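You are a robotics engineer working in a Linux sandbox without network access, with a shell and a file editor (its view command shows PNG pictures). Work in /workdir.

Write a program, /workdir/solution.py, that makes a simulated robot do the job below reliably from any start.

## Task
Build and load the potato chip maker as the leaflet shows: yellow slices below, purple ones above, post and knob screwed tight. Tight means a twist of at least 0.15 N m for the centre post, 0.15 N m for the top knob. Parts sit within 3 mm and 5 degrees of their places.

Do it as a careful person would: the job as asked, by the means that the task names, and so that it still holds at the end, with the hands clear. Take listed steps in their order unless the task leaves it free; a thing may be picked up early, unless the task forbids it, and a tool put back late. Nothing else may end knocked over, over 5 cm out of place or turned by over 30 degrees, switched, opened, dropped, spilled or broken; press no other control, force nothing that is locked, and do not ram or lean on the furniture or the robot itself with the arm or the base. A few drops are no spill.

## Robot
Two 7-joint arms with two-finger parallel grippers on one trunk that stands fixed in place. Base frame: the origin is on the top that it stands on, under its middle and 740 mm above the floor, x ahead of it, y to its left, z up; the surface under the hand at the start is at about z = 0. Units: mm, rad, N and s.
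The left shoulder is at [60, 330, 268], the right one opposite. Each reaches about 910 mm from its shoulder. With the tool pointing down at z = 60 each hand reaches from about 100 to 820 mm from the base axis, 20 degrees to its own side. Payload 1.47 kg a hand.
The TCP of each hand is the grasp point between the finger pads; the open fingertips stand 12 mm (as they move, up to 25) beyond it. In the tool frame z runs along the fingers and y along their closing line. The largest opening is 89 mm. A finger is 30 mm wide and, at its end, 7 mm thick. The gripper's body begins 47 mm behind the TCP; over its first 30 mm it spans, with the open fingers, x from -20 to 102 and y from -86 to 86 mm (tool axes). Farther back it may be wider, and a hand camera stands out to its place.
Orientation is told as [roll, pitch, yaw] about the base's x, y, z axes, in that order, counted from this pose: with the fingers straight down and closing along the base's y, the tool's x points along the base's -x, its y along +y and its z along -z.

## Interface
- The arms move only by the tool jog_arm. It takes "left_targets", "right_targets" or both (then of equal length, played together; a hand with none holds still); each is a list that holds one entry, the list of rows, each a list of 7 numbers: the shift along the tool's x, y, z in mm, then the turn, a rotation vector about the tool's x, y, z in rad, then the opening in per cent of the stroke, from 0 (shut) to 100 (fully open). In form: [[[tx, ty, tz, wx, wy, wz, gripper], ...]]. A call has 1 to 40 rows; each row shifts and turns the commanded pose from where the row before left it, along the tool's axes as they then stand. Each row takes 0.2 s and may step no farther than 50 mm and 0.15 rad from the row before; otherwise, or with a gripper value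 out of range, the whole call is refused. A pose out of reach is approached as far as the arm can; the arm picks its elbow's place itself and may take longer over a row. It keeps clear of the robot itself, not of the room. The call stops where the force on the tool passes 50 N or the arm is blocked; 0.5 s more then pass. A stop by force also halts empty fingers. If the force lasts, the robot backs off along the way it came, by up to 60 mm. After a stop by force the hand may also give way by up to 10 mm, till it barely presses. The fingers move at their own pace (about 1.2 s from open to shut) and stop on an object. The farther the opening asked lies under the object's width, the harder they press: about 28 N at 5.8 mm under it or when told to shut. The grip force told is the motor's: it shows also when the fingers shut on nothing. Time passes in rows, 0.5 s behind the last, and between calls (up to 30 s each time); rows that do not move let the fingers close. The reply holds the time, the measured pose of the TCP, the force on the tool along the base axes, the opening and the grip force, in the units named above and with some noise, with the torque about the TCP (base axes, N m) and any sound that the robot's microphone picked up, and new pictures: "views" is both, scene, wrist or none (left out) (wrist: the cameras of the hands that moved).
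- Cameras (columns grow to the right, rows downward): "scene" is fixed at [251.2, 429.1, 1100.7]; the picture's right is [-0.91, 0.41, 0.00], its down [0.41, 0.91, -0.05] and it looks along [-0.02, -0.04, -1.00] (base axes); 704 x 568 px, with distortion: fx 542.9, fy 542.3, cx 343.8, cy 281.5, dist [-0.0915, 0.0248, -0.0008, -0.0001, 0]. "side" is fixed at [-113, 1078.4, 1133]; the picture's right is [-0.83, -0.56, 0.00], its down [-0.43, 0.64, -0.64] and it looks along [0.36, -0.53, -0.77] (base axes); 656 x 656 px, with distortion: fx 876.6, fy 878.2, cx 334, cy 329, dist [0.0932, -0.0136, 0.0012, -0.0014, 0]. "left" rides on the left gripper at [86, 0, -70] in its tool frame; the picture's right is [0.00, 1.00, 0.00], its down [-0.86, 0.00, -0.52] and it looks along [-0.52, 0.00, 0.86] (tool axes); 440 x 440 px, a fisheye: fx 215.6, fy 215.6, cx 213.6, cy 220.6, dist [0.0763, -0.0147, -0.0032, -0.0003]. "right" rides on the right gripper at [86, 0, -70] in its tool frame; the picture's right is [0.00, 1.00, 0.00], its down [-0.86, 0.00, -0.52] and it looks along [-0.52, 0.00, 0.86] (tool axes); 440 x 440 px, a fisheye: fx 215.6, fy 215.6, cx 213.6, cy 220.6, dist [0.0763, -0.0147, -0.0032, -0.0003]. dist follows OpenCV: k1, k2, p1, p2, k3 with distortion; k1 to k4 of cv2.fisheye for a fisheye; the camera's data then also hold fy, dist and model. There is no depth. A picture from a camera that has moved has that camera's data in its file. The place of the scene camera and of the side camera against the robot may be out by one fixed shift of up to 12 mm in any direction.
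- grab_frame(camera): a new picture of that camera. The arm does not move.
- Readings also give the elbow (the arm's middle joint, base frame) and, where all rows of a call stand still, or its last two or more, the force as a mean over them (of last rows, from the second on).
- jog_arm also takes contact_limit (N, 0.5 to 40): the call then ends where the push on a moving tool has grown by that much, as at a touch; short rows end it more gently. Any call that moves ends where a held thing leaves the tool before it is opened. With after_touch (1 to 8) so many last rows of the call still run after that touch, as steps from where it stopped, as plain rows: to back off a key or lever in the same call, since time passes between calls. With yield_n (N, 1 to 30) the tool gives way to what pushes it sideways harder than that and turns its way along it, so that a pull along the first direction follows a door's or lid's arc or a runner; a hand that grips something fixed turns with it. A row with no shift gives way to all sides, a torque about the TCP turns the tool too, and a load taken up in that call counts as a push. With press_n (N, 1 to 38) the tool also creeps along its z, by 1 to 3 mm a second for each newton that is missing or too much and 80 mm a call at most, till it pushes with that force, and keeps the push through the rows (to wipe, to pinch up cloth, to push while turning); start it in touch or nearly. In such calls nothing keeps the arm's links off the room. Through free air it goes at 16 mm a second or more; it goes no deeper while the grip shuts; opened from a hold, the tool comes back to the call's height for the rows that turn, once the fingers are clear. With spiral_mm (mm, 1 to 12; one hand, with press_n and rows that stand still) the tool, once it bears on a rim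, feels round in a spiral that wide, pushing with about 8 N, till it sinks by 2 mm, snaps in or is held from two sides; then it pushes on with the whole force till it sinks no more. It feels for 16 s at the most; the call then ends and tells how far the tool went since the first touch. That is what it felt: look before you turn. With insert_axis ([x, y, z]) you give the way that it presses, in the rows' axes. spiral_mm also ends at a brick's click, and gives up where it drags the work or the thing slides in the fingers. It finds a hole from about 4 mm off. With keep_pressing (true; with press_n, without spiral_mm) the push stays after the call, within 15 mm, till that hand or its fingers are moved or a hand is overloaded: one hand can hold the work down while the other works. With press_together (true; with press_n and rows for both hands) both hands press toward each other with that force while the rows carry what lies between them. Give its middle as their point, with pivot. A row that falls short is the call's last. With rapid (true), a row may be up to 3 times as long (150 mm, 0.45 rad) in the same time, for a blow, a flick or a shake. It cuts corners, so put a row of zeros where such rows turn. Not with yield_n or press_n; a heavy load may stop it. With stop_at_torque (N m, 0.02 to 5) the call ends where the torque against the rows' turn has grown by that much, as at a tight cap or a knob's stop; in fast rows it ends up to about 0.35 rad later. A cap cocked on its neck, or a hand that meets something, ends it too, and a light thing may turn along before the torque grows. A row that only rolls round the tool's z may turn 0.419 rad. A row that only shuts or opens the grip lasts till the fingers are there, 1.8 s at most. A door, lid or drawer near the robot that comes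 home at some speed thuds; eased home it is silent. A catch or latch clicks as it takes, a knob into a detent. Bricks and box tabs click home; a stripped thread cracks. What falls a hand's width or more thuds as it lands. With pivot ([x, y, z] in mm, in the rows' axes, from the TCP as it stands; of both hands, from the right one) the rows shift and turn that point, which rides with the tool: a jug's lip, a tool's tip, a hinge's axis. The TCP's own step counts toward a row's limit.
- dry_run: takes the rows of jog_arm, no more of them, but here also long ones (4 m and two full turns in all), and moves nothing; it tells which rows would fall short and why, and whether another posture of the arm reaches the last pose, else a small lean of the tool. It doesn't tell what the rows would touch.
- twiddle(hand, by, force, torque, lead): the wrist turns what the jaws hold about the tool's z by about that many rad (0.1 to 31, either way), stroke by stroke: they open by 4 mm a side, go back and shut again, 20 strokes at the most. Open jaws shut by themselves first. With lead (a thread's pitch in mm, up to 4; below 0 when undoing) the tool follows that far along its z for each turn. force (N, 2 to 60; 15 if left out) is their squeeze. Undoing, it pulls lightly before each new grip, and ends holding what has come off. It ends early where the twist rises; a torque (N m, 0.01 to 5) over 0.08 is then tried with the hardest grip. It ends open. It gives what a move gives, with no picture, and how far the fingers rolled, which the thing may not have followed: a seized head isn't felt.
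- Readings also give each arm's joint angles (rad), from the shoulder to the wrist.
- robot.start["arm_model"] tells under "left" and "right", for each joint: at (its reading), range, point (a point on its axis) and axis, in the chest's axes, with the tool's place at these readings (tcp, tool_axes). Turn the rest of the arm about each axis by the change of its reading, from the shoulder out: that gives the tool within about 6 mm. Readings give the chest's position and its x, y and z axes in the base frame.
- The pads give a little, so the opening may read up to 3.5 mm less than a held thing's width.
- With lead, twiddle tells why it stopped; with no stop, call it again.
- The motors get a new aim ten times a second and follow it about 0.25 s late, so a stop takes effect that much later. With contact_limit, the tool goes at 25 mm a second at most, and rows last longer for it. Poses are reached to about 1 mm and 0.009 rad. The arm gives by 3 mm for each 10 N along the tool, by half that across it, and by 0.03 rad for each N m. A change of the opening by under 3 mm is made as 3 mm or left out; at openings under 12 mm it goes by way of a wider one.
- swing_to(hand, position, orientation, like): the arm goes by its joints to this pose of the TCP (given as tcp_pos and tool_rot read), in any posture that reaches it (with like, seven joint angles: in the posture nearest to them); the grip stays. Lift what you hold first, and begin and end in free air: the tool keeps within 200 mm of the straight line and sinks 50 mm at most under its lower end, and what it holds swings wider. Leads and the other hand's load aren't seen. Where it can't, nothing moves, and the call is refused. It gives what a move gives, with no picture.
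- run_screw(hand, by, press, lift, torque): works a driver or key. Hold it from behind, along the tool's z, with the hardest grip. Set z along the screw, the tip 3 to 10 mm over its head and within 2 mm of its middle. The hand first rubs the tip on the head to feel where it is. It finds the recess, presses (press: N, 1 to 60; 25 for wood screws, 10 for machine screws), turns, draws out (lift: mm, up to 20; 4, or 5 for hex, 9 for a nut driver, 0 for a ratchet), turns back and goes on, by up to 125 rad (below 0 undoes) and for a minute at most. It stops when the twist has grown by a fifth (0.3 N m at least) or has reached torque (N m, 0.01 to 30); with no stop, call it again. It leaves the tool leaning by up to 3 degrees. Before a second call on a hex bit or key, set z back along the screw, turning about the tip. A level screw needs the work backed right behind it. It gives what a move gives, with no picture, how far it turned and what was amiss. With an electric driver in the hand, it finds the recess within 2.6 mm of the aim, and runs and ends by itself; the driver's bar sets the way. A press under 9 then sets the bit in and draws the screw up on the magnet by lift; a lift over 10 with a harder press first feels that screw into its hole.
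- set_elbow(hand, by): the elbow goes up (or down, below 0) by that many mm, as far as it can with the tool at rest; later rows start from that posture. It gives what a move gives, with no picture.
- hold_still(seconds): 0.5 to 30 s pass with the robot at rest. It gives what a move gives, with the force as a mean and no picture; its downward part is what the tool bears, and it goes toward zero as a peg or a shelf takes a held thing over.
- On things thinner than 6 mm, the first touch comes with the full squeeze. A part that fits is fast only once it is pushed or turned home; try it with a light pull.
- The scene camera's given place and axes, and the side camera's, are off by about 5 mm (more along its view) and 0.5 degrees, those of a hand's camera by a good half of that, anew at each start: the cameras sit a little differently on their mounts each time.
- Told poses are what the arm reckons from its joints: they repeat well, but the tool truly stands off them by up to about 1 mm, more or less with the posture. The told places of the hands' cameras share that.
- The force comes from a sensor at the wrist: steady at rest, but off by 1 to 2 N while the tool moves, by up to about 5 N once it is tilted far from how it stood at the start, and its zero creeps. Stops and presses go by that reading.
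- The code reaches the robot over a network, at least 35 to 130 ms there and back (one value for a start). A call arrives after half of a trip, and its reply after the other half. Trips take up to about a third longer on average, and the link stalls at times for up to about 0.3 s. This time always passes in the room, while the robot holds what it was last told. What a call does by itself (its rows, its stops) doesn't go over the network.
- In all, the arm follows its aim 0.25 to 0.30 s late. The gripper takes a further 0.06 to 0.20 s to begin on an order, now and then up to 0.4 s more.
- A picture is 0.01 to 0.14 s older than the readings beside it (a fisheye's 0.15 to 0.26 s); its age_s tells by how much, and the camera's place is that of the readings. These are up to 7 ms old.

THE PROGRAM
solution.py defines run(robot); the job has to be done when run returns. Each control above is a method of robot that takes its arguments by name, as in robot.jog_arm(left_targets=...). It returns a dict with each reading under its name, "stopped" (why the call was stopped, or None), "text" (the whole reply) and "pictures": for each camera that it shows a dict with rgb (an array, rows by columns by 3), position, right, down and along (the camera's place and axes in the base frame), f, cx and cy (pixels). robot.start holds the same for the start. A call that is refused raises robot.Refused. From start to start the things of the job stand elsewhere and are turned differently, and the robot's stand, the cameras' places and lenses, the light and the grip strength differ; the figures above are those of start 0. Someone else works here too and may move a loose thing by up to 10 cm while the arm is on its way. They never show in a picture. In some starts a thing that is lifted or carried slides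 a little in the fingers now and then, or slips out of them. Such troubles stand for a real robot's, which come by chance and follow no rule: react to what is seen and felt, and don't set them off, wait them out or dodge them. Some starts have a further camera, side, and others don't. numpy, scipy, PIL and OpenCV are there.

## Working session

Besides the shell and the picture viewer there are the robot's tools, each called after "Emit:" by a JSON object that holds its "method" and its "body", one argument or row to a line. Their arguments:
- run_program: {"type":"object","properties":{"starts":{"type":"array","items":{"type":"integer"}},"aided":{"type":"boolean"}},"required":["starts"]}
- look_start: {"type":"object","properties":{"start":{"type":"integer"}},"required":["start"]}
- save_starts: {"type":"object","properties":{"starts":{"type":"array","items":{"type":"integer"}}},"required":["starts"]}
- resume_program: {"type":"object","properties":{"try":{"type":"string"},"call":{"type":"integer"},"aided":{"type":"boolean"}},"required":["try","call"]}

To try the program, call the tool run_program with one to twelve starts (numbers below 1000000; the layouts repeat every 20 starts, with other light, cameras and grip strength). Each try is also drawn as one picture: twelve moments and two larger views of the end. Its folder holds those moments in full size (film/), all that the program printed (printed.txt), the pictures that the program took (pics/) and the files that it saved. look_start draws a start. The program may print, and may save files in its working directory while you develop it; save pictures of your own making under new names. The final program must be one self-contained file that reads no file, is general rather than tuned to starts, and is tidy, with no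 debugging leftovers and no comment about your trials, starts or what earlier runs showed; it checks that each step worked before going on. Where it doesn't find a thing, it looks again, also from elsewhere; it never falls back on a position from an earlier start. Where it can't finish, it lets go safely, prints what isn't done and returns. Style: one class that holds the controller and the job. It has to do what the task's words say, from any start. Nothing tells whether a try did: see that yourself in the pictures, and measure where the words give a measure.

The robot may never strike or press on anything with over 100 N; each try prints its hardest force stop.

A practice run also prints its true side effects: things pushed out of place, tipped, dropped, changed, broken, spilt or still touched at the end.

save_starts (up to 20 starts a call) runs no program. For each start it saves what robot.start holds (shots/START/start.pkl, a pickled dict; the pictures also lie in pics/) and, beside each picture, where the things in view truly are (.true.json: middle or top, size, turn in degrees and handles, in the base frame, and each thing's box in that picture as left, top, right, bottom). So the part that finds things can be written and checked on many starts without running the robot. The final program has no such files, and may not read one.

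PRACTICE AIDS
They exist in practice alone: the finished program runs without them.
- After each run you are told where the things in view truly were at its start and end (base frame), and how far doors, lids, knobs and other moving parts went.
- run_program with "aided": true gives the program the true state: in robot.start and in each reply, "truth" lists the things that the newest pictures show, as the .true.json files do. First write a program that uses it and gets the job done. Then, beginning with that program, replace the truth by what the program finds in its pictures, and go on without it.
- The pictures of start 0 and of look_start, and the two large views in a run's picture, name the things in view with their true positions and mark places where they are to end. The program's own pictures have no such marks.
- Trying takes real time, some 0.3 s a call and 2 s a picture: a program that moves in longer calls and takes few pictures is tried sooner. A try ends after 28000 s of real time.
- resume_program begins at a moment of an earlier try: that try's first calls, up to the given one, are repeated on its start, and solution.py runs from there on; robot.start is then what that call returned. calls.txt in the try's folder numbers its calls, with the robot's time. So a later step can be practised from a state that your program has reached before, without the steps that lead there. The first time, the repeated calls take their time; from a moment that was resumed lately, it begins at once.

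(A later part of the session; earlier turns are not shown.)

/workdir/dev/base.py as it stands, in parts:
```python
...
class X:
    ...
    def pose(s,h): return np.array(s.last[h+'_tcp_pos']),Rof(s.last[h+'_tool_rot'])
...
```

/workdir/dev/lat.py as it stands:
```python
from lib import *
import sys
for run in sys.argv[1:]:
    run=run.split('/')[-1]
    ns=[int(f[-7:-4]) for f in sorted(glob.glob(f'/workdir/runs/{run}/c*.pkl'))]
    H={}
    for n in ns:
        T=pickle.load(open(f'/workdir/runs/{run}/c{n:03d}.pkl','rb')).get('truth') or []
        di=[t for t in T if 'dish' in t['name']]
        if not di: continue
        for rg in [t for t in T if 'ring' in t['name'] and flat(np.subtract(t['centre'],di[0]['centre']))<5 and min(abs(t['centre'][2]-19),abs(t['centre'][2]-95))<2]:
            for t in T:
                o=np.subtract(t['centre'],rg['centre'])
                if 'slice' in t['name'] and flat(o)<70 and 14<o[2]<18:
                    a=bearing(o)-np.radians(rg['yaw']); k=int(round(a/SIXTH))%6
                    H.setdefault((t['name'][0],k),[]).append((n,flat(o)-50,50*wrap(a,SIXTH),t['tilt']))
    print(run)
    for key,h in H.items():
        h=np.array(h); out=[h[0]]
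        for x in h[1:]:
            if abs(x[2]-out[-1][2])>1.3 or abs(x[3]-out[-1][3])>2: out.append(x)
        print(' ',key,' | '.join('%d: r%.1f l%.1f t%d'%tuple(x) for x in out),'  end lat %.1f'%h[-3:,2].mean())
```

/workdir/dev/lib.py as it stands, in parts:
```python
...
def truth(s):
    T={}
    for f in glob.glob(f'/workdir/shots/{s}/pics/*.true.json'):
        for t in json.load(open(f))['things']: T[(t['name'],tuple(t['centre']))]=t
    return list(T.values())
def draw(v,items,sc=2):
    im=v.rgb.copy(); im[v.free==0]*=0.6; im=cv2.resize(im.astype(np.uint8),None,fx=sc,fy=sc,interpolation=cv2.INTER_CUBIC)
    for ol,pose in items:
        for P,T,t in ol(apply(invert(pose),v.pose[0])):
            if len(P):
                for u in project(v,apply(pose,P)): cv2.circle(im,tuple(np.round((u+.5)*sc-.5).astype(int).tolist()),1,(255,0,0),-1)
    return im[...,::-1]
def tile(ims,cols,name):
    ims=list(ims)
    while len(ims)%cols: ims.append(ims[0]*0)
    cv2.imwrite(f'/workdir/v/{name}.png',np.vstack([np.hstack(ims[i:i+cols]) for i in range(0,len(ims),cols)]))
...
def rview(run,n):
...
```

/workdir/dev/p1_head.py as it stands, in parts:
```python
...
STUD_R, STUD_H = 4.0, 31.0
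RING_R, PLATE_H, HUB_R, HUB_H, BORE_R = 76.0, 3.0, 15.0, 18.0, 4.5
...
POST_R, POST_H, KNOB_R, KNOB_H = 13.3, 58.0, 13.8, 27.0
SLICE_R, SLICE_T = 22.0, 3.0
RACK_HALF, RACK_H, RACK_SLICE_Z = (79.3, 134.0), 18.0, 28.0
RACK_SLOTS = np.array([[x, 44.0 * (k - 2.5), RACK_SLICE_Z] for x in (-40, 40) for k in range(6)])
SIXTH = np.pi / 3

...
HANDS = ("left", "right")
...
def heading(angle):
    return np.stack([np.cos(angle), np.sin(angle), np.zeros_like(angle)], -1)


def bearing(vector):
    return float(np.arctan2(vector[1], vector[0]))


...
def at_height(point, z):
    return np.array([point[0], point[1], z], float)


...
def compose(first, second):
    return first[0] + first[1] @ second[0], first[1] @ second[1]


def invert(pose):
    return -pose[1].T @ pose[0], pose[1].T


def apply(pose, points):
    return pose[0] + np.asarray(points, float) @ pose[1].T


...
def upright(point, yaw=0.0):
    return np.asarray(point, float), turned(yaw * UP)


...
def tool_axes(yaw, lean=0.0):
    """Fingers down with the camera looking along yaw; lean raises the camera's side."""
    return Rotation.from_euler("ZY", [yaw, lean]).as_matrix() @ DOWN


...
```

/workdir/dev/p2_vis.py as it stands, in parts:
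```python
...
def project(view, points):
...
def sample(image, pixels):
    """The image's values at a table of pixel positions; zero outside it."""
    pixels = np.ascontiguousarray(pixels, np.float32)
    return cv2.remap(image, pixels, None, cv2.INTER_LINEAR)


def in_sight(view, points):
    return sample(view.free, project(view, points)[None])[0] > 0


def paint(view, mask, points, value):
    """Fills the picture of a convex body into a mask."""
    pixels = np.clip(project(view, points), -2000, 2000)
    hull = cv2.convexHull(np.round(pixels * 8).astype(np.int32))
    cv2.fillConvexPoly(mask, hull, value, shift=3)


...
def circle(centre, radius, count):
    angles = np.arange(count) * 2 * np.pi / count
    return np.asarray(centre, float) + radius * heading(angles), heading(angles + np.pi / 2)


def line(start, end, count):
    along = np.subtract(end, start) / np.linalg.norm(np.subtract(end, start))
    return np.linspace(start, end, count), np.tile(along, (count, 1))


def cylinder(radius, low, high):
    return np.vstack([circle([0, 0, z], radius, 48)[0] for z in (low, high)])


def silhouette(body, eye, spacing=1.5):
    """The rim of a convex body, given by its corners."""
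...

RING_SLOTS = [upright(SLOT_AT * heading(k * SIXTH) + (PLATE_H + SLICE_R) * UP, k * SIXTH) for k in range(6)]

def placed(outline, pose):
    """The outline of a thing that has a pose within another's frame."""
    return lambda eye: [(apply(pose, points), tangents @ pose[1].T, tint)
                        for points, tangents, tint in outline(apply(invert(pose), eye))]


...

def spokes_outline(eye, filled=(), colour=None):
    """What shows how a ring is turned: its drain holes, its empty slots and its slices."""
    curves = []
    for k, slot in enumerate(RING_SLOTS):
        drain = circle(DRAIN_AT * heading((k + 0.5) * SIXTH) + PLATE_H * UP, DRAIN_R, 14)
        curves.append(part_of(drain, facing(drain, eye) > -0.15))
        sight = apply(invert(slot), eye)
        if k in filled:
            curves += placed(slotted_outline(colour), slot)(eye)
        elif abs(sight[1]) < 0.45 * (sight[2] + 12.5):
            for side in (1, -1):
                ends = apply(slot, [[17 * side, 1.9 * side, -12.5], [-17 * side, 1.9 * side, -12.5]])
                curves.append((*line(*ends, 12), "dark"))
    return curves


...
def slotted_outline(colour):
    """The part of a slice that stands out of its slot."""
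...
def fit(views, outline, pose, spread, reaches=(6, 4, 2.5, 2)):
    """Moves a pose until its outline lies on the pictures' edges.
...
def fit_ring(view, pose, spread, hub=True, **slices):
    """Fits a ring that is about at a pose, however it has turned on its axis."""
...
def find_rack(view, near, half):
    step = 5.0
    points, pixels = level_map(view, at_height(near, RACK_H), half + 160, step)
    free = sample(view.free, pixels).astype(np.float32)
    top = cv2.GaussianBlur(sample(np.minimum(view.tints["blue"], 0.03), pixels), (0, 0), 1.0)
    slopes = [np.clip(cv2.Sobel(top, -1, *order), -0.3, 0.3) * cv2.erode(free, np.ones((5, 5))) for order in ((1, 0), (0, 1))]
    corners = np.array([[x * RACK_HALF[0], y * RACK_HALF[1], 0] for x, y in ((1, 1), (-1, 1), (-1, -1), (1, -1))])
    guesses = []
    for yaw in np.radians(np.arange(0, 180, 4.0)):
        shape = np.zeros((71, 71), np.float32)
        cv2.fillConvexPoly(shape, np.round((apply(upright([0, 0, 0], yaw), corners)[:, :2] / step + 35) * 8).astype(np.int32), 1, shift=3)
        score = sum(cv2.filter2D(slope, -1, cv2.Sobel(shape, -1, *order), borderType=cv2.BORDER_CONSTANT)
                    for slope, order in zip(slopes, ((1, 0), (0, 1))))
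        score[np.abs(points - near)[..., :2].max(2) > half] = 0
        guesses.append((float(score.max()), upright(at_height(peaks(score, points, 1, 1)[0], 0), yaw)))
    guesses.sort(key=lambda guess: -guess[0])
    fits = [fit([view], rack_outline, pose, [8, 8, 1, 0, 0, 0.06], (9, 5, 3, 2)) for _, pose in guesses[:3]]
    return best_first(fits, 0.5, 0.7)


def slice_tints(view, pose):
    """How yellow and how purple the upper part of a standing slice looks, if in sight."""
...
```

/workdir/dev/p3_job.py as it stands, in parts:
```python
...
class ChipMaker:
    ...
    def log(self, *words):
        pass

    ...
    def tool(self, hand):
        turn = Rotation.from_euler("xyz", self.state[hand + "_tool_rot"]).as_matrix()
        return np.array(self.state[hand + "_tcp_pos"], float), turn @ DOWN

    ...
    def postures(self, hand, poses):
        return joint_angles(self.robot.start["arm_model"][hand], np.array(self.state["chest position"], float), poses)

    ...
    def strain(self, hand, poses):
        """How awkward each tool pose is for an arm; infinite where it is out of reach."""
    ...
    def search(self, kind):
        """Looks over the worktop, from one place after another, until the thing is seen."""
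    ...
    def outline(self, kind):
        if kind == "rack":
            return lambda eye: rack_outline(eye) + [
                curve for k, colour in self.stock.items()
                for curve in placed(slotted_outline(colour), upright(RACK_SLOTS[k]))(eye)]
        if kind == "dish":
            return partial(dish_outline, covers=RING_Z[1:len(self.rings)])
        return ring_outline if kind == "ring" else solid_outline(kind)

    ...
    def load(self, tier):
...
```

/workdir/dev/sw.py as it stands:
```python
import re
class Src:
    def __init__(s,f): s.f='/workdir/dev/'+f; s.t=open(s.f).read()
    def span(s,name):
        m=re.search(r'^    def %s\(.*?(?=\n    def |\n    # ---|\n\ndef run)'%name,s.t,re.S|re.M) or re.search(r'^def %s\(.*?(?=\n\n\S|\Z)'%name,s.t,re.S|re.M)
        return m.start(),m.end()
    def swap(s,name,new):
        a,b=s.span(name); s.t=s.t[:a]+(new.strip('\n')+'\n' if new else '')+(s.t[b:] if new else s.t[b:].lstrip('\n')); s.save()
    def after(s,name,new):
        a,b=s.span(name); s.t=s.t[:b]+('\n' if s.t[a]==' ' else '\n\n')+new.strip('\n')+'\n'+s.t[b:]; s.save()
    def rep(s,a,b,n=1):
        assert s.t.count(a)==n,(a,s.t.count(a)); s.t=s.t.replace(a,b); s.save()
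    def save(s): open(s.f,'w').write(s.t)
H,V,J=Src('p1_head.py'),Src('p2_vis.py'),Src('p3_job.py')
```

View /workdir/v/a.png

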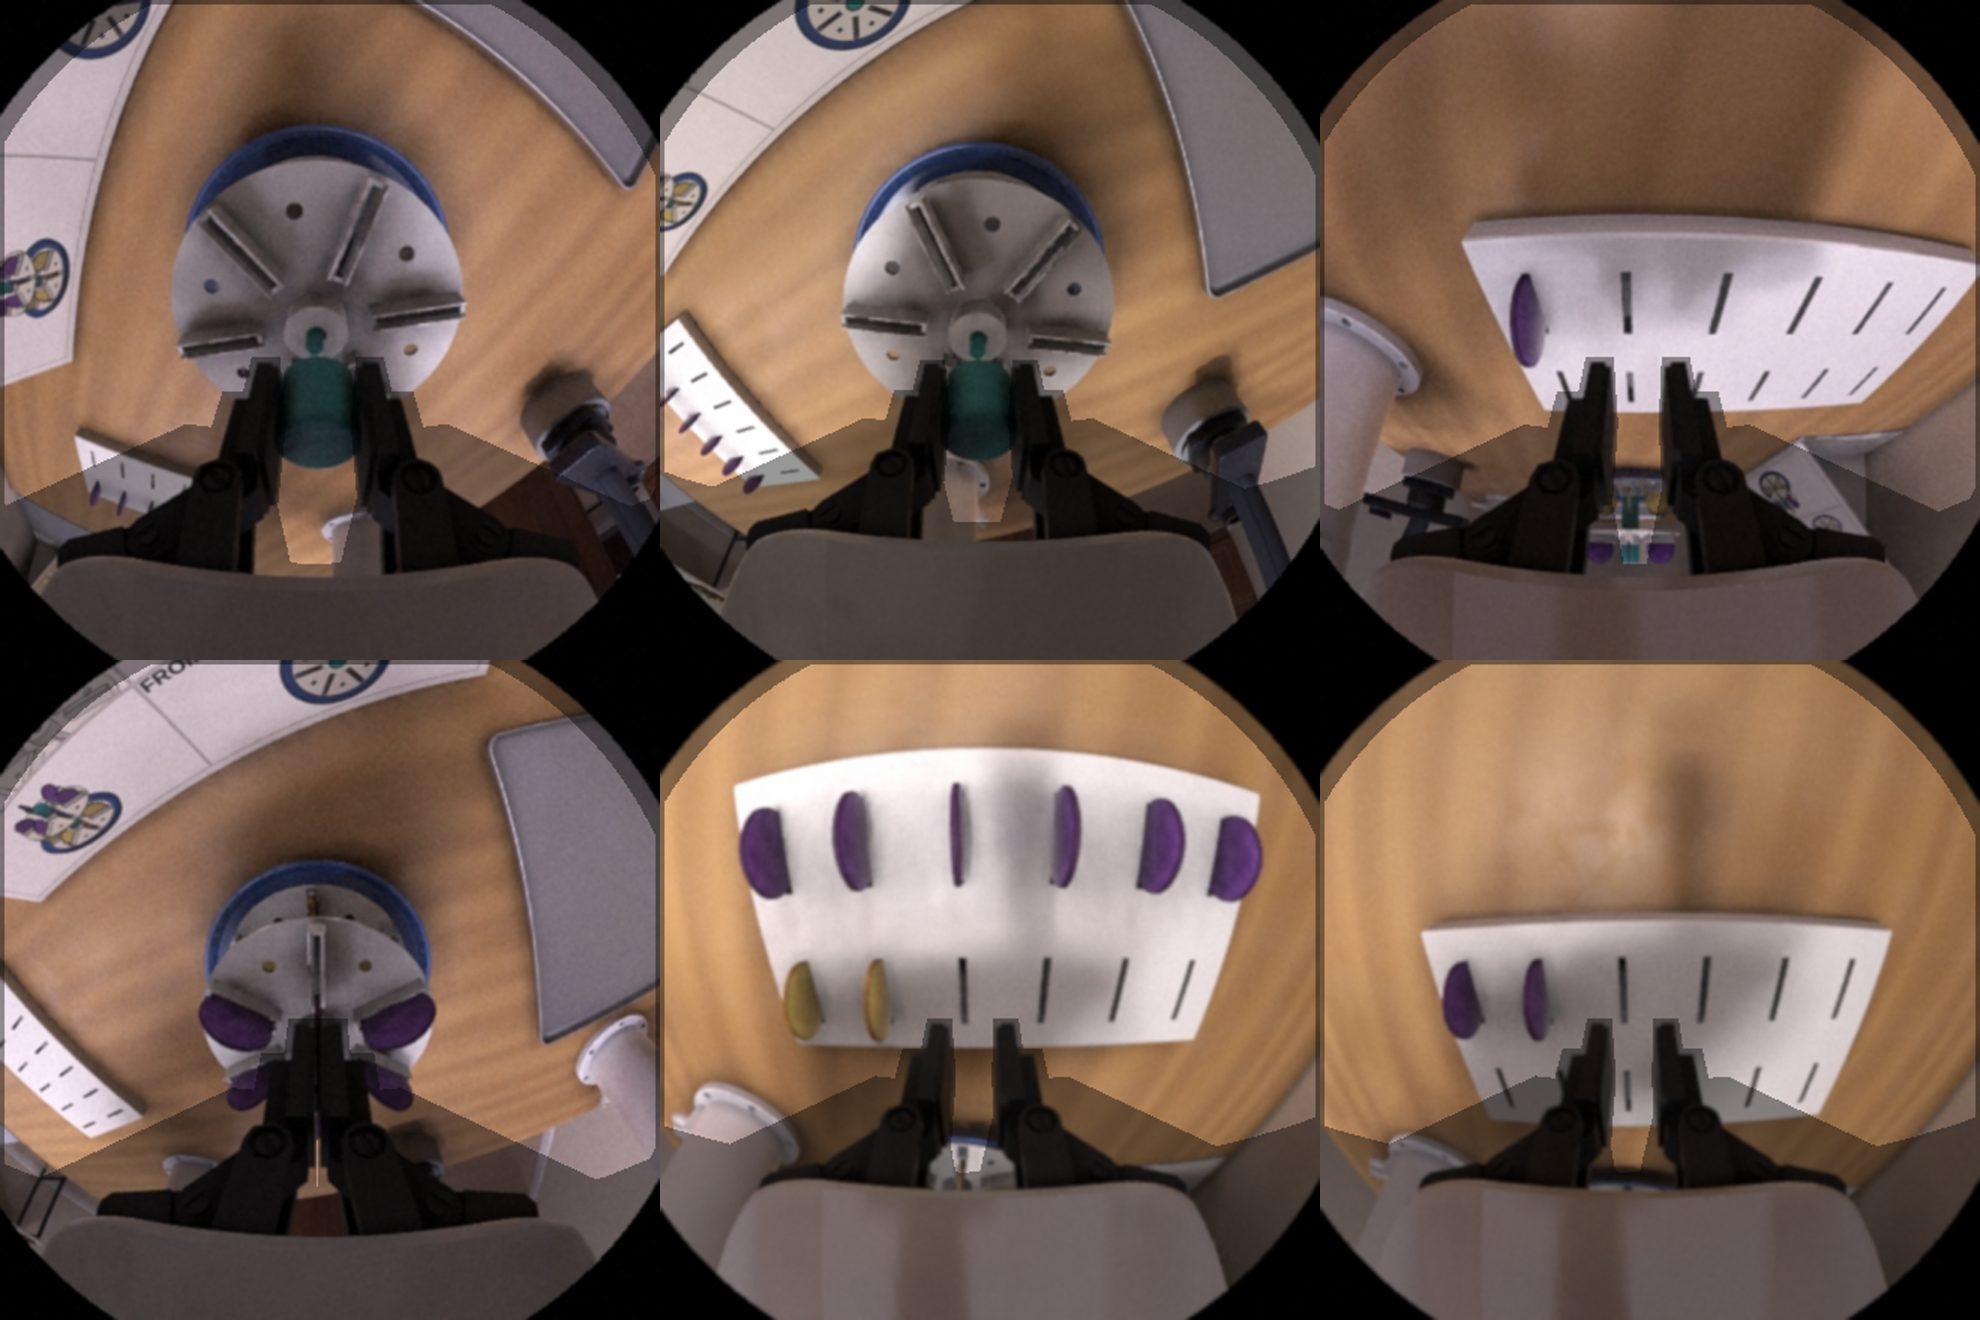

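```bash
cd /workdir/dev; cat > t9.py <<'E'
from lib import *
exec(open('p3_job.py').read())
start=pickle.load(open('/workdir/shots/0/start.pkl','rb'))
for run in ('018_start31','018_start44'):
    job=ChipMaker(SimpleNamespace(start=start)); job.__dict__.update(pickle.load(open(f'../runs/{run}/s030.pkl','rb')))
    d=load(run,34); print(job.known.keys(),job.parked,{k:v for k,v in d.items() if 'tcp' in k or 'joint' in k or 'rot' in k})
    point=job.known['rack'][0] if 'rack' in job.known else None
    if point is None: continue
    poses = [(at_height(point - 75 * heading(yaw + np.pi), 260), tool_axes(yaw)) for yaw in np.arange(12) * SIXTH / 2]
    for h in HANDS:
        c=job.strain(h,poses); print(h,c,poses[np.argmin(c)][0],job.postures(h,[poses[np.argmin(c)]]))
print(start['arm_model']['left']['range'])
E
python3 t9.py; sed -n 30,42p ../runs/018_start31/calls.txt
```

```text
dict_keys(['dish', 'rack', 'knob', 'post']) {'left'} {'left_tcp_pos': [270.3, 329.7, 529.5], 'left_tool_rot': [0.0, 0.0, -1.571], 'left_joint angles': [-0.052, -0.607, 0.023, 1.656, 0.016, 2.093, 1.545], 'right_tcp_pos': [303.3, 72.4, 145.3], 'right_tool_rot': [0.0, 0.002, -2.094], 'right_joint angles': [0.962, 0.103, 0.068, 2.169, -0.01, 0.867, -0.012], "right joints allow a turn about the tool's z of": [3.142, -2.967]}
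left [ inf 1.6  1.16 0.76 0.42 0.15 0.01 0.06 0.27 0.59 0.96 1.38] [259.78 365.09 260.  ] [[-0.17 -1.02  0.    2.7  -0.    1.46 -0.17]]
right [ inf  inf  inf  inf  inf  inf  inf  inf 1.5  0.87  inf  inf] [334.78 290.09 260.  ] [[ 1.15  0.96  0.    0.51  0.    1.67 -0.42]]
dict_keys(['dish', 'rack', 'knob', 'post']) {'left'} {'left_tcp_pos': [269.9, 330.4, 529.8], 'left_tool_rot': [0.0, -0.004, -1.569], 'left_joint angles': [-0.051, -0.607, 0.019, 1.656, 0.017, 2.094, 1.545], 'right_tcp_pos': [341.5, -73.1, 145.2], 'right_tool_rot': [0.005, 0.0, -1.571], 'right_joint angles': [0.744, -0.18, -0.003, 2.492, -0.005, 0.826, -0.827], "right joints allow a turn about the tool's z of": [4.014, -2.269]}
left [ inf 1.59 1.14 0.75 0.41 0.14 0.   0.06 0.28 0.59 0.96 1.39] [265.82 362.66 260.  ] [[-0.16 -0.99  0.    2.69 -0.    1.45 -0.16]]
right [ inf  inf  inf  inf  inf  inf  inf  inf 1.37 0.83  inf  inf] [340.82 287.66 260.  ] [[ 1.14  0.96  0.    0.5   0.    1.68 -0.43]]
[[-3.05433, 3.05433], [-2.02458, 2.05949], [-3.05433, 3.05433], [-0.05236, 3.15905], [-3.05433, 3.05433], [-1.65806, 3.10669], [-3.05433, 3.05433]]
30 50.8 s jog_arm
31 52.2 s jog_arm
32 53.6 s swing_to
33 54.6 s jog_arm
34 55.5 s jog_arm
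35 56.8 s jog_arm
36 58.7 s jog_arm
37 60.0 s jog_arm
38 60.9 s jog_arm
39 62.2 s jog_arm
40 64.0 s jog_arm
41 65.3 s jog_arm
42 66.2 s jog_arm
```

```bash
cd /workdir/dev; cat > ed3.py <<'E'
from sw import *
V.swap('rack_outline','''
def rack_outline(eye, stock=None):
    """The rack's rim and, where its stock is known, its slices and empty slots."""
    curves = [(*silhouette(RACK_BODY, eye, 5.0), "blue")]
    for k, slot in enumerate(RACK_SLOTS if stock is not None else []):
        curves += placed(slotted_outline(stock[k]) if k in stock else partial(slit_outline, top=-10.0), slot)(eye)
    return curves
''')
V.rep('''def spokes_outline(''','''def slit_outline(eye, top):
    """The dark mouth of an empty slot, if the eye looks into it."""
    sides = (1, -1) if abs(eye[1]) < 0.45 * (eye[2] - top) else ()
    return [(*line([17 * side, 1.9 * side, top], [-17 * side, 1.9 * side, top], 12), "dark") for side in sides]


def spokes_outline(''')
V.rep('''        sight = apply(invert(slot), eye)
        if k in filled:
            curves += placed(slotted_outline(colour), slot)(eye)
        elif abs(sight[1]) < 0.45 * (sight[2] + 12.5):
            for side in (1, -1):
                ends = apply(slot, [[17 * side, 1.9 * side, -12.5], [-17 * side, 1.9 * side, -12.5]])
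                curves.append((*line(*ends, 12), "dark"))
''','''        curves += placed(slotted_outline(colour) if k in filled else partial(slit_outline, top=-12.5), slot)(eye)
''')
V.rep('''RING_SLOTS = [''','''RACK_BODY = np.array([[x * RACK_HALF[0], y * RACK_HALF[1], z]
                      for z in (0, RACK_H) for x, y in ((1, 1), (-1, 1), (-1, -1), (1, -1))])
RACK_SLOTS = [upright([x, 44.0 * (k - 2.5), RACK_SLICE_Z]) for x in (-40, 40) for k in range(6)]
RING_SLOTS = [''')
H.rep('''RACK_SLOTS = np.array([[x, 44.0 * (k - 2.5), RACK_SLICE_Z] for x in (-40, 40) for k in range(6)])
''','')
V.rep('''    corners = np.array([[x * RACK_HALF[0], y * RACK_HALF[1], 0] for x, y in ((1, 1), (-1, 1), (-1, -1), (1, -1))])
''','')
V.rep("apply(upright([0, 0, 0], yaw), corners)","apply(upright([0, 0, 0], yaw), RACK_BODY[:4])")
E
python3 ed3.py; cat > t10.py <<'E'
from lib import *
import re,sys,lib
rng=np.random.default_rng(0)
cases=[]
for run in sorted(glob.glob('/workdir/runs/018_*')):
    name=run.split('/')[-1]; s=int(name.split('start')[1])
    T=[t for t in truth(s%20) if 'slice' in t['name']]
    if len(T)!=12: print(name,len(T)); continue
    P=np.array([t['centre'] for t in T]); c=P.mean(0); u=np.linalg.svd((P-c)[:,:2])[2][1]; rack=upright(at_height(c,0),bearing(u))
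    for n in sorted(set(int(x) for x in re.findall(r'\[(\d+) [\d.]+\] confirm rack',open(run+'/log.txt').read()))):
        v=rview(name,n); stock={}
        for k,slot in enumerate(RACK_SLOTS):
            t=slice_tints(v,compose(rack,slot))
            if t and max(t.values())>0.045: stock[k]=max(t,key=t.get)
        cases.append((name,n,v,rack,stock))
        v.d=None
for half in ((79.3,134),(80,135),(80,134)):
    lib.RACK_BODY[:,:2]=np.sign(RACK_BODY[:,:2])*half
    out=[]
    for name,n,v,rack,stock in cases:
        st=compose(rack,upright([*rng.normal(0,2,2),0],rng.normal(0,.008)))
        f=fit([v],partial(rack_outline,stock=stock),st,[4,4,.7,0,0,.03],(8,5,3,2)); e=compose(invert(rack),f.pose)
        out.append([*e[0],np.degrees(bearing(e[1][:,0])),f.seen,f.match])
    out=np.array(out); print(half,len(out),'mean',out.mean(0),'sd',out.std(0),'max',np.abs(out).max(0),'min match',np.sort(out[:,5])[:5])
E
python3 t10.py
```

```text
(79.3, 134) 145 mean [-0.83  0.11 -0.2  -0.06  0.85  0.75] sd [1.4  0.64 0.5  0.24 0.11 0.1 ] max [3.68 2.3  1.71 0.63 1.   0.96] min match [0.5  0.51 0.57 0.57 0.57]
(80, 135) 145 mean [-0.86  0.19 -0.66 -0.09  0.85  0.73] sd [1.69 0.7  0.43 0.27 0.11 0.11] max [4.81 2.68 1.75 0.85 1.   0.97] min match [0.44 0.46 0.47 0.5  0.5 ]
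(80, 134) 145 mean [-0.84  0.15 -0.28 -0.1   0.85  0.73] sd [1.57 0.72 0.5  0.26 0.11 0.11] max [4.41 2.46 1.41 0.82 1.   0.96] min match [0.45 0.47 0.49 0.5  0.53]
```

```bash
cd /workdir/dev; cat > t11.py <<'E'
from lib import *
ims=[]
for name,n in (('018_start48',566),('018_start36',107),('018_start36',510),('018_start40',421)):
    s=int(name.split('start')[1]); T=[t for t in truth(s%20) if 'slice' in t['name']]
    P=np.array([t['centre'] for t in T]); c=P.mean(0); u=np.linalg.svd((P-c)[:,:2])[2][1]; rack=upright(at_height(c,0),bearing(u))
    v=rview(name,n); stock={}
    for k,slot in enumerate(RACK_SLOTS):
        t=slice_tints(v,compose(rack,slot))
        if t and max(t.values())>0.045: stock[k]=max(t,key=t.get)
    ims.append(draw(v,[(partial(rack_outline,stock=stock),rack)])[60:640])
tile(ims,2,'a')
E
python3 t11.py
```

```text
(no output)
```

View /workdir/v/a.png

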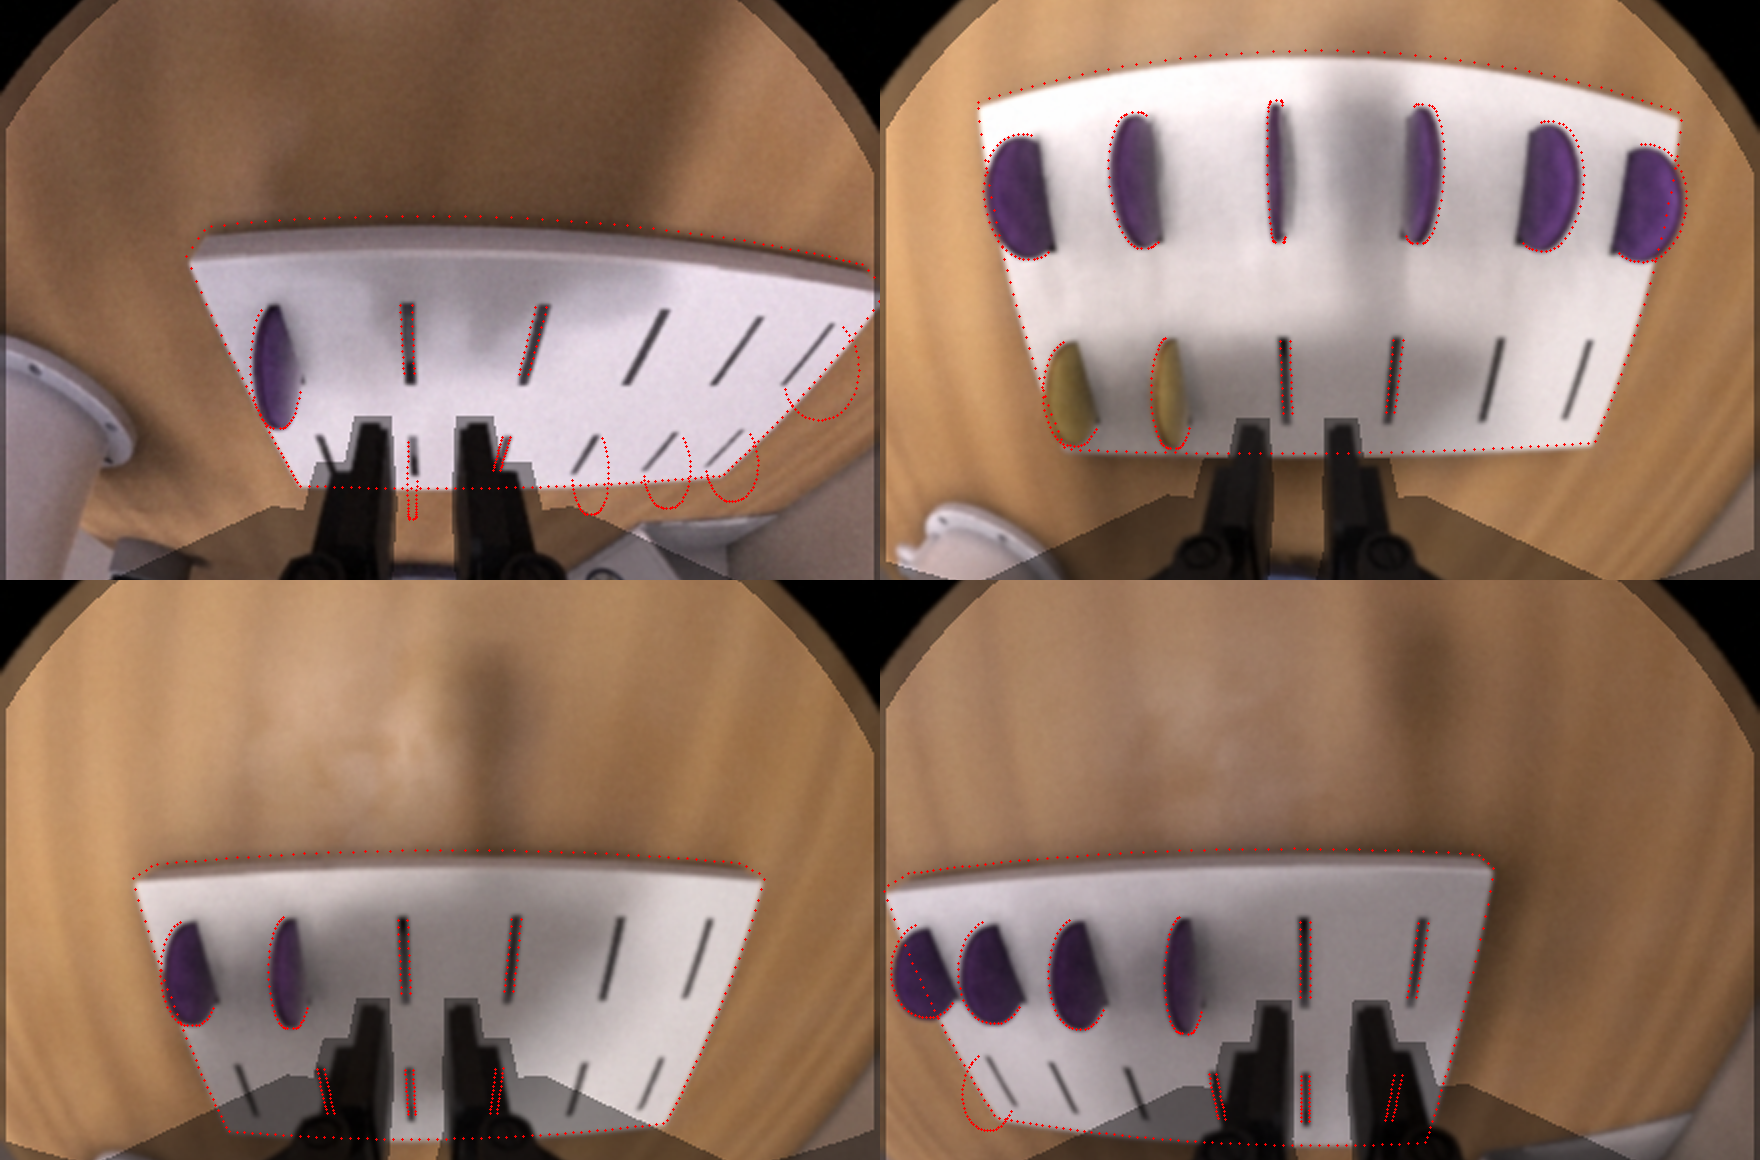

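```bash
cd /workdir/dev; sed -i 's/for half in ((79.3,134),(80,135),(80,134)):/for half in ((74,134),(75,134),(76,134),(77,134),(78,134),(76,133),(76,135)):/' t10.py; cat >> t10.py <<'E'
    print('   ',{nm[-2:]:round(float(out[[c[0]==nm for c in cases],5].mean()),2) for nm in dict.fromkeys(c[0] for c in cases)})
E
python3 t10.py
cat > t12.py <<'E'
from lib import *
import re
for run in sorted(glob.glob('/workdir/runs/01[028]_*')+glob.glob('/workdir/runs/009_*')):
    name=run.split('/')[-1]; s=int(name.split('start')[1])
    T=[t for t in truth(s%20) if 'slice' in t['name']]
    if len(T)!=12: continue
    P=np.array([t['centre'] for t in T]); c=P.mean(0); u=np.linalg.svd((P-c)[:,:2])[2][1]; rack=upright(at_height(c,0),bearing(u))
    ns=[int(x) for x in re.findall(r'\[(\d+) [\d.]+\] confirm rack',open(run+'/log.txt').read())]
    if not ns: continue
    v=rview(name,ns[0])
    def col(P): 
        P=np.array(P,float); P=P[in_sight(v,P)]; return np.median(sample(v.rgb,project(v,P)[None])[0],0)
    Y=col([np.add(t['centre'],[0,0,8]) for t in T if 'yellow' in t['name']]); Pu=col([np.add(t['centre'],[0,0,8]) for t in T if 'purple' in t['name']])
    W=col(apply(rack,[[0,y,18] for y in range(-100,100,10)])); Wo=col(apply(rack,[[x,y,0] for y in range(-100,100,10) for x in (-110,110)]))
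    f=lambda c:((2*c[1]-c[0]-c[2])/(c.sum()+30),(c[1]-c[2])/(c[0]-c[2]+1e-3))
    print(name,Y.round(),Wo.round(),W.round(),Pu.round(),'| y %.3f %.2f wood %.3f %.2f white %.3f'%(*f(Y),*f(Wo),f(W)[0]),'| wb y',(Y/W/(Y/W)[0]),'wood',(Wo/W/(Wo/W)[0]))
E
python3 t12.py
```

```text
(74, 134) 145 mean [ 0.27 -0.08 -0.21 -0.05  0.85  0.67] sd [1.44 0.54 0.51 0.23 0.1  0.08] max [4.08 1.8  1.5  0.92 1.   0.85] min match [0.44 0.48 0.48 0.49 0.5 ]
    {'33': 0.66, '34': 0.65, '36': 0.66, '39': 0.67, '40': 0.64, '41': 0.69, '45': 0.69, '47': 0.69, '48': 0.65, '58': 0.69}
(75, 134) 145 mean [ 0.33 -0.14 -0.13 -0.02  0.85  0.69] sd [1.24 0.54 0.5  0.23 0.11 0.09] max [4.48 1.81 1.54 0.91 1.   0.87] min match [0.45 0.46 0.46 0.49 0.49]
    {'33': 0.71, '34': 0.69, '36': 0.68, '39': 0.64, '40': 0.65, '41': 0.68, '45': 0.69, '47': 0.75, '48': 0.67, '58': 0.72}
(76, 134) 145 mean [ 0.34 -0.14 -0.15 -0.04  0.85  0.73] sd [0.87 0.53 0.47 0.2  0.11 0.1 ] max [4.2  1.82 1.49 1.11 1.   0.91] min match [0.49 0.51 0.52 0.52 0.54]
    {'33': 0.76, '34': 0.76, '36': 0.71, '39': 0.64, '40': 0.69, '41': 0.72, '45': 0.73, '47': 0.78, '48': 0.76, '58': 0.8}
(77, 134) 145 mean [ 0.12 -0.08 -0.19 -0.02  0.85  0.77] sd [0.74 0.51 0.44 0.15 0.11 0.09] max [2.88 1.82 1.54 0.54 1.   0.94] min match [0.51 0.56 0.56 0.57 0.58]
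    {'33': 0.78, '34': 0.81, '36': 0.75, '39': 0.7, '40': 0.71, '41': 0.78, '45': 0.77, '47': 0.79, '48': 0.81, '58': 0.84}
(78, 134) 145 mean [-0.39  0.   -0.18 -0.02  0.85  0.78] sd [1.02 0.55 0.51 0.18 0.11 0.08] max [2.83 1.83 1.91 0.5  1.   0.99] min match [0.55 0.58 0.58 0.59 0.6 ]
    {'33': 0.77, '34': 0.79, '36': 0.75, '39': 0.74, '40': 0.78, '41': 0.8, '45': 0.81, '47': 0.76, '48': 0.81, '58': 0.81}
(76, 133) 145 mean [ 0.32 -0.13  0.02 -0.02  0.85  0.7 ] sd [0.92 0.53 0.59 0.19 0.11 0.1 ] max [4.01 1.79 1.7  0.91 1.   0.89] min match [0.46 0.48 0.5  0.5  0.5 ]
    {'33': 0.73, '34': 0.74, '36': 0.66, '39': 0.59, '40': 0.64, '41': 0.68, '45': 0.68, '47': 0.74, '48': 0.74, '58': 0.78}
(76, 135) 145 mean [ 0.14 -0.08 -0.53 -0.02  0.85  0.74] sd [0.99 0.53 0.48 0.19 0.11 0.1 ] max [4.13 1.78 1.7  0.78 1.   0.91] min match [0.49 0.49 0.52 0.52 0.55]
    {'33': 0.76, '34': 0.77, '36': 0.72, '39': 0.66, '40': 0.7, '41': 0.72, '45': 0.73, '47': 0.78, '48': 0.77, '58': 0.8}
009_start0 [92. 73. 48.] [142. 104.  77.] [212. 198. 205.] [64. 43. 73.] | y 0.024 0.57 wood -0.034 0.41 white -0.032 | wb y [1.   0.85 0.54] wood [1.   0.78 0.56]
009_start1 [97. 77. 47.] [165. 121.  90.] [224. 210. 219.] [65. 43. 72.] | y 0.042 0.61 wood -0.034 0.41 white -0.036 | wb y [1.   0.85 0.5 ] wood [1.   0.78 0.56]
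009_start2 [103.  85.  54.] [157. 126. 104.] [165. 160. 175.] [50. 31. 61.] | y 0.048 0.63 wood -0.024 0.41 white -0.040 | wb y [1.   0.86 0.5 ] wood [1.   0.83 0.63]
009_start3 [97. 80. 52.] [146. 109.  86.] [212. 203. 227.] [58. 39. 74.] | y 0.041 0.62 wood -0.039 0.38 white -0.049 | wb y [1.   0.86 0.5 ] wood [1.   0.78 0.55]
009_start5 [111.  84.  52.] [165. 128.  97.] [183. 172. 183.] [58. 36. 67.] | y 0.018 0.54 wood -0.016 0.45 white -0.038 | wb y [1.   0.81 0.47] wood [1.   0.82 0.59]
009_start6 [92. 74. 43.] [138. 104.  80.] [185. 174. 176.] [47. 27. 52.] | y 0.052 0.63 wood -0.029 0.41 white -0.024 | wb y [1.   0.85 0.49] wood [1.   0.8  0.61]
009_start7 [128. 104.  64.] [175. 135. 106.] [232. 221. 230.] [65. 41. 77.] | y 0.049 0.63 wood -0.024 0.42 white -0.029 | wb y [1.   0.85 0.51] wood [1.   0.81 0.61]
009_start8 [90. 75. 48.] [127.  99.  81.] [132. 127. 138.] [45. 28. 57.] | y 0.048 0.64 wood -0.031 0.39 white -0.038 | wb y [1.   0.86 0.5 ] wood [1.   0.81 0.61]
010_start10 [114.  87.  51.] [164. 117.  82.] [236. 215. 218.] [75. 49. 79.] | y 0.031 0.57 wood -0.035 0.42 white -0.035 | wb y [1.   0.84 0.48] wood [1.   0.78 0.54]
010_start115 [94. 73. 41.] [153. 110.  75.] [216. 199. 197.] [63. 40. 64.] | y 0.043 0.60 wood -0.023 0.45 white -0.023 | wb y [1.   0.84 0.48] wood [1.   0.78 0.54]
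010_start12 [70. 55. 31.] [112.  75.  51.] [171. 154. 150.] [47. 29. 49.] | y 0.047 0.61 wood -0.048 0.39 white -0.028 | wb y [1.   0.87 0.51] wood [1.   0.75 0.52]
010_start17 [97. 75. 43.] [144. 107.  81.] [158. 145. 147.] [42. 24. 44.] | y 0.043 0.60 wood -0.035 0.40 white -0.033 | wb y [1.   0.85 0.48] wood [1.   0.81 0.61]
010_start23 [100.  77.  41.] [152. 106.  70.] [223. 201. 195.] [60. 38. 61.] | y 0.047 0.60 wood -0.029 0.44 white -0.024 | wb y [1.   0.85 0.47] wood [1.   0.77 0.53]
010_start26 [107.  90.  57.] [159. 125. 104.] [206. 201. 219.] [53. 34. 67.] | y 0.055 0.66 wood -0.030 0.39 white -0.035 | wb y [1.   0.86 0.5 ] wood [1.   0.81 0.61]
010_start42 [120. 100.  63.] [187. 149. 117.] [194. 189. 199.] [59. 36. 71.] | y 0.055 0.65 wood -0.012 0.46 white -0.027 | wb y [1.   0.86 0.51] wood [1.   0.82 0.61]
010_start9 [82. 66. 41.] [103.  78.  57.] [197. 187. 194.] [56. 37. 65.] | y 0.046 0.62 wood -0.014 0.46 white -0.029 | wb y [1.   0.85 0.5 ] wood [1.   0.8  0.56]
012_start10 [119.  92.  63.] [161. 116.  86.] [216. 194. 198.] [86. 61. 84.] | y 0.004 0.51 wood -0.040 0.40 white -0.040 | wb y [1.   0.86 0.58] wood [1.   0.8  0.58]
012_start115 [108.  83.  56.] [151. 110.  79.] [200. 183. 180.] [73. 51. 71.] | y 0.007 0.52 wood -0.025 0.44 white -0.025 | wb y [1.   0.84 0.57] wood [1.   0.8  0.58]
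012_start12 [100.  78.  51.] [140.  98.  68.] [159. 143. 141.] [69. 47. 65.] | y 0.023 0.56 wood -0.036 0.41 white -0.030 | wb y [1.   0.87 0.57] wood [1.   0.78 0.55]
012_start23 [111.  84.  52.] [162. 116.  80.] [210. 188. 182.] [73. 50. 66.] | y 0.017 0.54 wood -0.027 0.44 white -0.026 | wb y [1.   0.85 0.55] wood [1.   0.8  0.57]
018_start33 [114.  93.  71.] [169. 132. 104.] [189. 179. 190.] [80. 60. 86.] | y 0.003 0.51 wood -0.021 0.43 white -0.034 | wb y [1.   0.86 0.62] wood [1.   0.82 0.61]
018_start34 [99. 80. 55.] [141. 106.  83.] [165. 156. 165.] [66. 47. 73.] | y 0.021 0.56 wood -0.032 0.40 white -0.033 | wb y [1.   0.85 0.55] wood [1.   0.79 0.59]
018_start36 [126. 101.  73.] [173. 129.  93.] [222. 208. 207.] [88. 65. 91.] | y 0.008 0.52 wood -0.017 0.46 white -0.018 | wb y [1.   0.85 0.62] wood [1.   0.8  0.58]
018_start39 [116.  94.  70.] [165. 123.  92.] [183. 170. 173.] [86. 65. 90.] | y 0.005 0.52 wood -0.025 0.43 white -0.030 | wb y [1.   0.87 0.64] wood [1.   0.81 0.59]
018_start40 [123.  97.  72.] [146. 108.  80.] [204. 191. 196.] [85. 59. 86.] | y -0.004 0.49 wood -0.026 0.43 white -0.029 | wb y [1.   0.84 0.61] wood [1.   0.79 0.57]
018_start41 [143. 110.  72.] [208. 156. 111.] [255. 249. 246.] [97. 68. 98.] | y 0.016 0.54 wood -0.013 0.47 white -0.002 | wb y [1.   0.79 0.52] wood [1.   0.77 0.56]
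018_start45 [115.  92.  63.] [170. 129.  92.] [200. 190. 191.] [76. 57. 75.] | y 0.020 0.56 wood -0.008 0.48 white -0.019 | wb y [1.   0.84 0.57] wood [1.   0.8  0.57]
018_start47 [133. 110.  75.] [152. 119.  90.] [206. 201. 210.] [73. 53. 83.] | y 0.035 0.61 wood -0.012 0.46 white -0.023 | wb y [1.   0.85 0.55] wood [1.   0.8  0.58]
018_start48 [127. 104.  80.] [155. 116.  94.] [165. 155. 166.] [74. 55. 84.] | y 0.004 0.51 wood -0.044 0.36 white -0.040 | wb y [1.   0.87 0.62] wood [1.  0.8 0.6]
018_start58 [125.  98.  74.] [178. 136. 103.] [186. 174. 178.] [76. 55. 74.] | y -0.010 0.47 wood -0.022 0.43 white -0.027 | wb y [1.   0.84 0.62] wood [1.   0.81 0.61]
```

```bash
cd /workdir/dev; sed -i 's/(79.3, 134.0)/(77.4, 134.3)/' p1_head.py; python3 lat.py ../runs/018_start{33,34,36,39,40,41,45,47,48,58} | awk '/^018/ || /\|/' | cut -c1-200; grep -h "calibrate [lr].* 0\.\|calibrate [lr].* 1\." ../runs/0{09,10,12,18}_*/log.txt | awk '{print $NF}' | sort -n | head -5 | tr '\n' ' '; for d in ../runs/018_*; do echo -n "$d "; grep -E "STEP (screw_down|load 1|straighten)" $d/log.txt | awk '{printf "%s ", $1}'; echo; done
```

```text
018_start33
  ('y', 3) 73: r0.3 l-0.9 t7 | 187: r-0.3 l1.8 t12 | 273: r-0.2 l-0.5 t8   end lat -0.5
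018_start34
  ('y', 5) 149: r-1.9 l1.8 t5 | 171: r-2.1 l-0.1 t6   end lat -0.1
018_start36
  ('y', 2) 73: r1.0 l-0.8 t8 | 419: r0.0 l1.1 t8   end lat 1.1
  ('y', 3) 90: r-2.1 l-0.6 t19 | 419: r-1.2 l0.7 t20   end lat 0.7
018_start39
  ('y', 1) 154: r1.4 l0.4 t8 | 243: r1.6 l-2.7 t11 | 262: r1.2 l0.4 t8   end lat -0.9
018_start40
  ('y', 1) 54: r-0.4 l1.4 t7 | 373: r-0.8 l-0.4 t8   end lat -0.4
  ('y', 4) 108: r0.1 l-0.8 t7 | 223: r0.1 l1.4 t8 | 373: r0.5 l0.1 t8   end lat 0.5
018_start41
018_start45
  ('y', 3) 72: r-1.9 l-0.3 t7 | 235: r-1.3 l-3.3 t12 | 259: r-1.2 l2.2 t11 | 289: r-1.5 l-1.0 t8   end lat -1.0
  ('y', 4) 92: r-1.3 l-0.4 t8 | 235: r-0.4 l-2.0 t10 | 270: r-0.6 l0.0 t8   end lat 0.1
018_start47
018_start48
  ('y', 4) 114: r-1.1 l-0.1 t8 | 182: r-1.4 l-2.9 t11 | 270: r-1.0 l-0.7 t8   end lat -0.5
  ('y', 0) 152: r0.6 l0.5 t22 | 182: r0.3 l-0.8 t23 | 279: r-0.4 l1.0 t23   end lat 1.0
018_start58
0.89 0.89 0.93 0.94 0.95 ../runs/018_start31 
../runs/018_start33 [186 [249 [316 [424 
../runs/018_start34 [194 [248 [300 [409 
../runs/018_start36 [198 [258 [312 [420 [511 
../runs/018_start39 [180 [244 [318 [416 
../runs/018_start40 [164 [224 [278 [374 [489 
../runs/018_start41 [167 [227 [282 [392 
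../runs/018_start44 
../runs/018_start45 [176 [236 [374 [489 
../runs/018_start47 [180 [245 [291 [411 
../runs/018_start48 [180 [244 [358 [462 [581 [586 [594 [601 
../runs/018_start58 [199 [264 [317 [426 
```

```bash
cd /workdir/dev; cat > t13.py <<'E'
from lib import *
import re
STEM=cylinder(STUD_R,0,STUD_H-HUB_H-1.5)
for run in sorted(glob.glob('/workdir/runs/01[28]_*')):
    name=run.split('/')[-1]; L=open(run+'/log.txt').read()
    m=re.search(r'\[(\d+) [\d.]+\] in hand knob.*\n.*confirm dish \[(.*?)\]',L)
    if not m: continue
    v=rview(name,int(m[1])); dish=np.array(m[2].split(),float); left=re.search(r'on thread ([\d.]+)',L[m.end():])[1]
    paint(v,v.free,apply(v.tool,cylinder(KNOB_R,0,30)),0)
    r=fit_ring(v,upright(at_height(dish,86)),[3,3,.3,.002,.002,.05])
    s=fit([v],lambda eye:[(*silhouette(STEM,eye,0.7),'teal'),(*circle([0,0,0],HUB_R,40),None)],upright(at_height(r.pose[0],104)),[1.5,1.5,0.1,0,0,0],(3,2,2))
    s2=fit([v],lambda eye:[(*silhouette(STEM,eye,0.7),'teal')],upright(at_height(r.pose[0],104)),[1.5,1.5,0.1,0,0,0],(3,2,2))
    st=np.array([x.split() for x in re.findall(r'stroke [\d.]+ \[(.*?)\]',L[m.end():])[:3]],float).mean(0)
    n2=int(re.search(r'\[(\d+) [\d.]+\] centre',L[m.end():])[1]); h2=list(load(name,n2)['pictures'])[0]
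    e=lambda p:((p-st)*[1,1,0]@v.tool[1])[:2]
    print(name,v.hand,h2,left,'dish',e(dish),'ring',e(r.pose[0]),round(r.match,2),'hub+stem',e(s.pose[0]),round(s.match,2),'stem',e(s2.pose[0]),round(s2.match,2),round(s2.seen,2))
E
python3 t13.py
```

```text
012_start10 left left 7.05 dish [-0.26  0.9 ] ring [0.41 0.46] 0.95 hub+stem [0.6  0.43] 0.97 stem [0.93 0.43] 1.0 0.93
012_start115 left left 6.71 dish [-0.04 -0.31] ring [0.37 0.07] 0.93 hub+stem [ 0.83 -0.28] 0.77 stem [ 1.08 -0.34] 0.87 1.0
012_start12 left left 7.39 dish [-1.8   0.12] ring [ 0.42 -0.98] 0.9 hub+stem [ 0.76 -0.5 ] 0.84 stem [ 0.87 -0.45] 0.87 1.0
012_start23 left left 11.18 dish [-0.19  0.43] ring [0.74 0.03] 0.9 hub+stem [ 0.71 -0.2 ] 0.91 stem [ 1.03 -0.34] 0.88 0.87
018_start33 left right 10.49 dish [ 1.39 -0.01] ring [1.7  0.04] 0.87 hub+stem [1.77 0.12] 0.94 stem [1.99 0.12] 0.93 0.99
018_start34 left right 6.67 dish [ 0.  -0.8] ring [-1.13 -0.73] 0.91 hub+stem [-1.19 -0.56] 0.84 stem [-0.81 -0.51] 0.81 0.91
018_start36 left left 5.67 dish [-0.94 -0.04] ring [-0.1   0.17] 0.91 hub+stem [0.28 0.13] 0.83 stem [0.72 0.15] 0.8 1.0
018_start39 left left 9.99 dish [1.21 0.07] ring [ 1.14 -0.5 ] 0.79 hub+stem [ 1.26 -0.08] 0.7 stem [ 1.47 -0.07] 0.65 0.87
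018_start40 left left 9.96 dish [0.28 0.31] ring [1.08 0.34] 0.88 hub+stem [1.08 0.29] 0.93 stem [1.27 0.25] 1.0 0.88
018_start41 left left 7.0 dish [0.38 0.28] ring [0.79 0.34] 0.94 hub+stem [ 1.01 -0.16] 0.78 stem [ 1.24 -0.28] 0.82 0.87
018_start45 left right 11.37 dish [ 0.68 -0.39] ring [ 0.68 -0.12] 0.91 hub+stem [ 0.85 -0.21] 0.98 stem [ 1.12 -0.2 ] 1.0 0.87
018_start47 right left 6.45 dish [-1.03  0.12] ring [-0.94 -0.64] 0.89 hub+stem [-0.53 -0.4 ] 0.94 stem [-0.36 -0.37] 0.93 1.0
018_start48 left left 12.42 dish [0.97 0.03] ring [-0.19  0.75] 0.91 hub+stem [-0.34  0.4 ] 0.85 stem [0.09 0.38] 0.87 0.88
018_start58 left right 10.57 dish [ 0.16 -0.4 ] ring [ 0.56 -0.24] 0.89 hub+stem [ 0.83 -0.09] 0.88 stem [ 1.2  -0.13] 0.86 0.93
```

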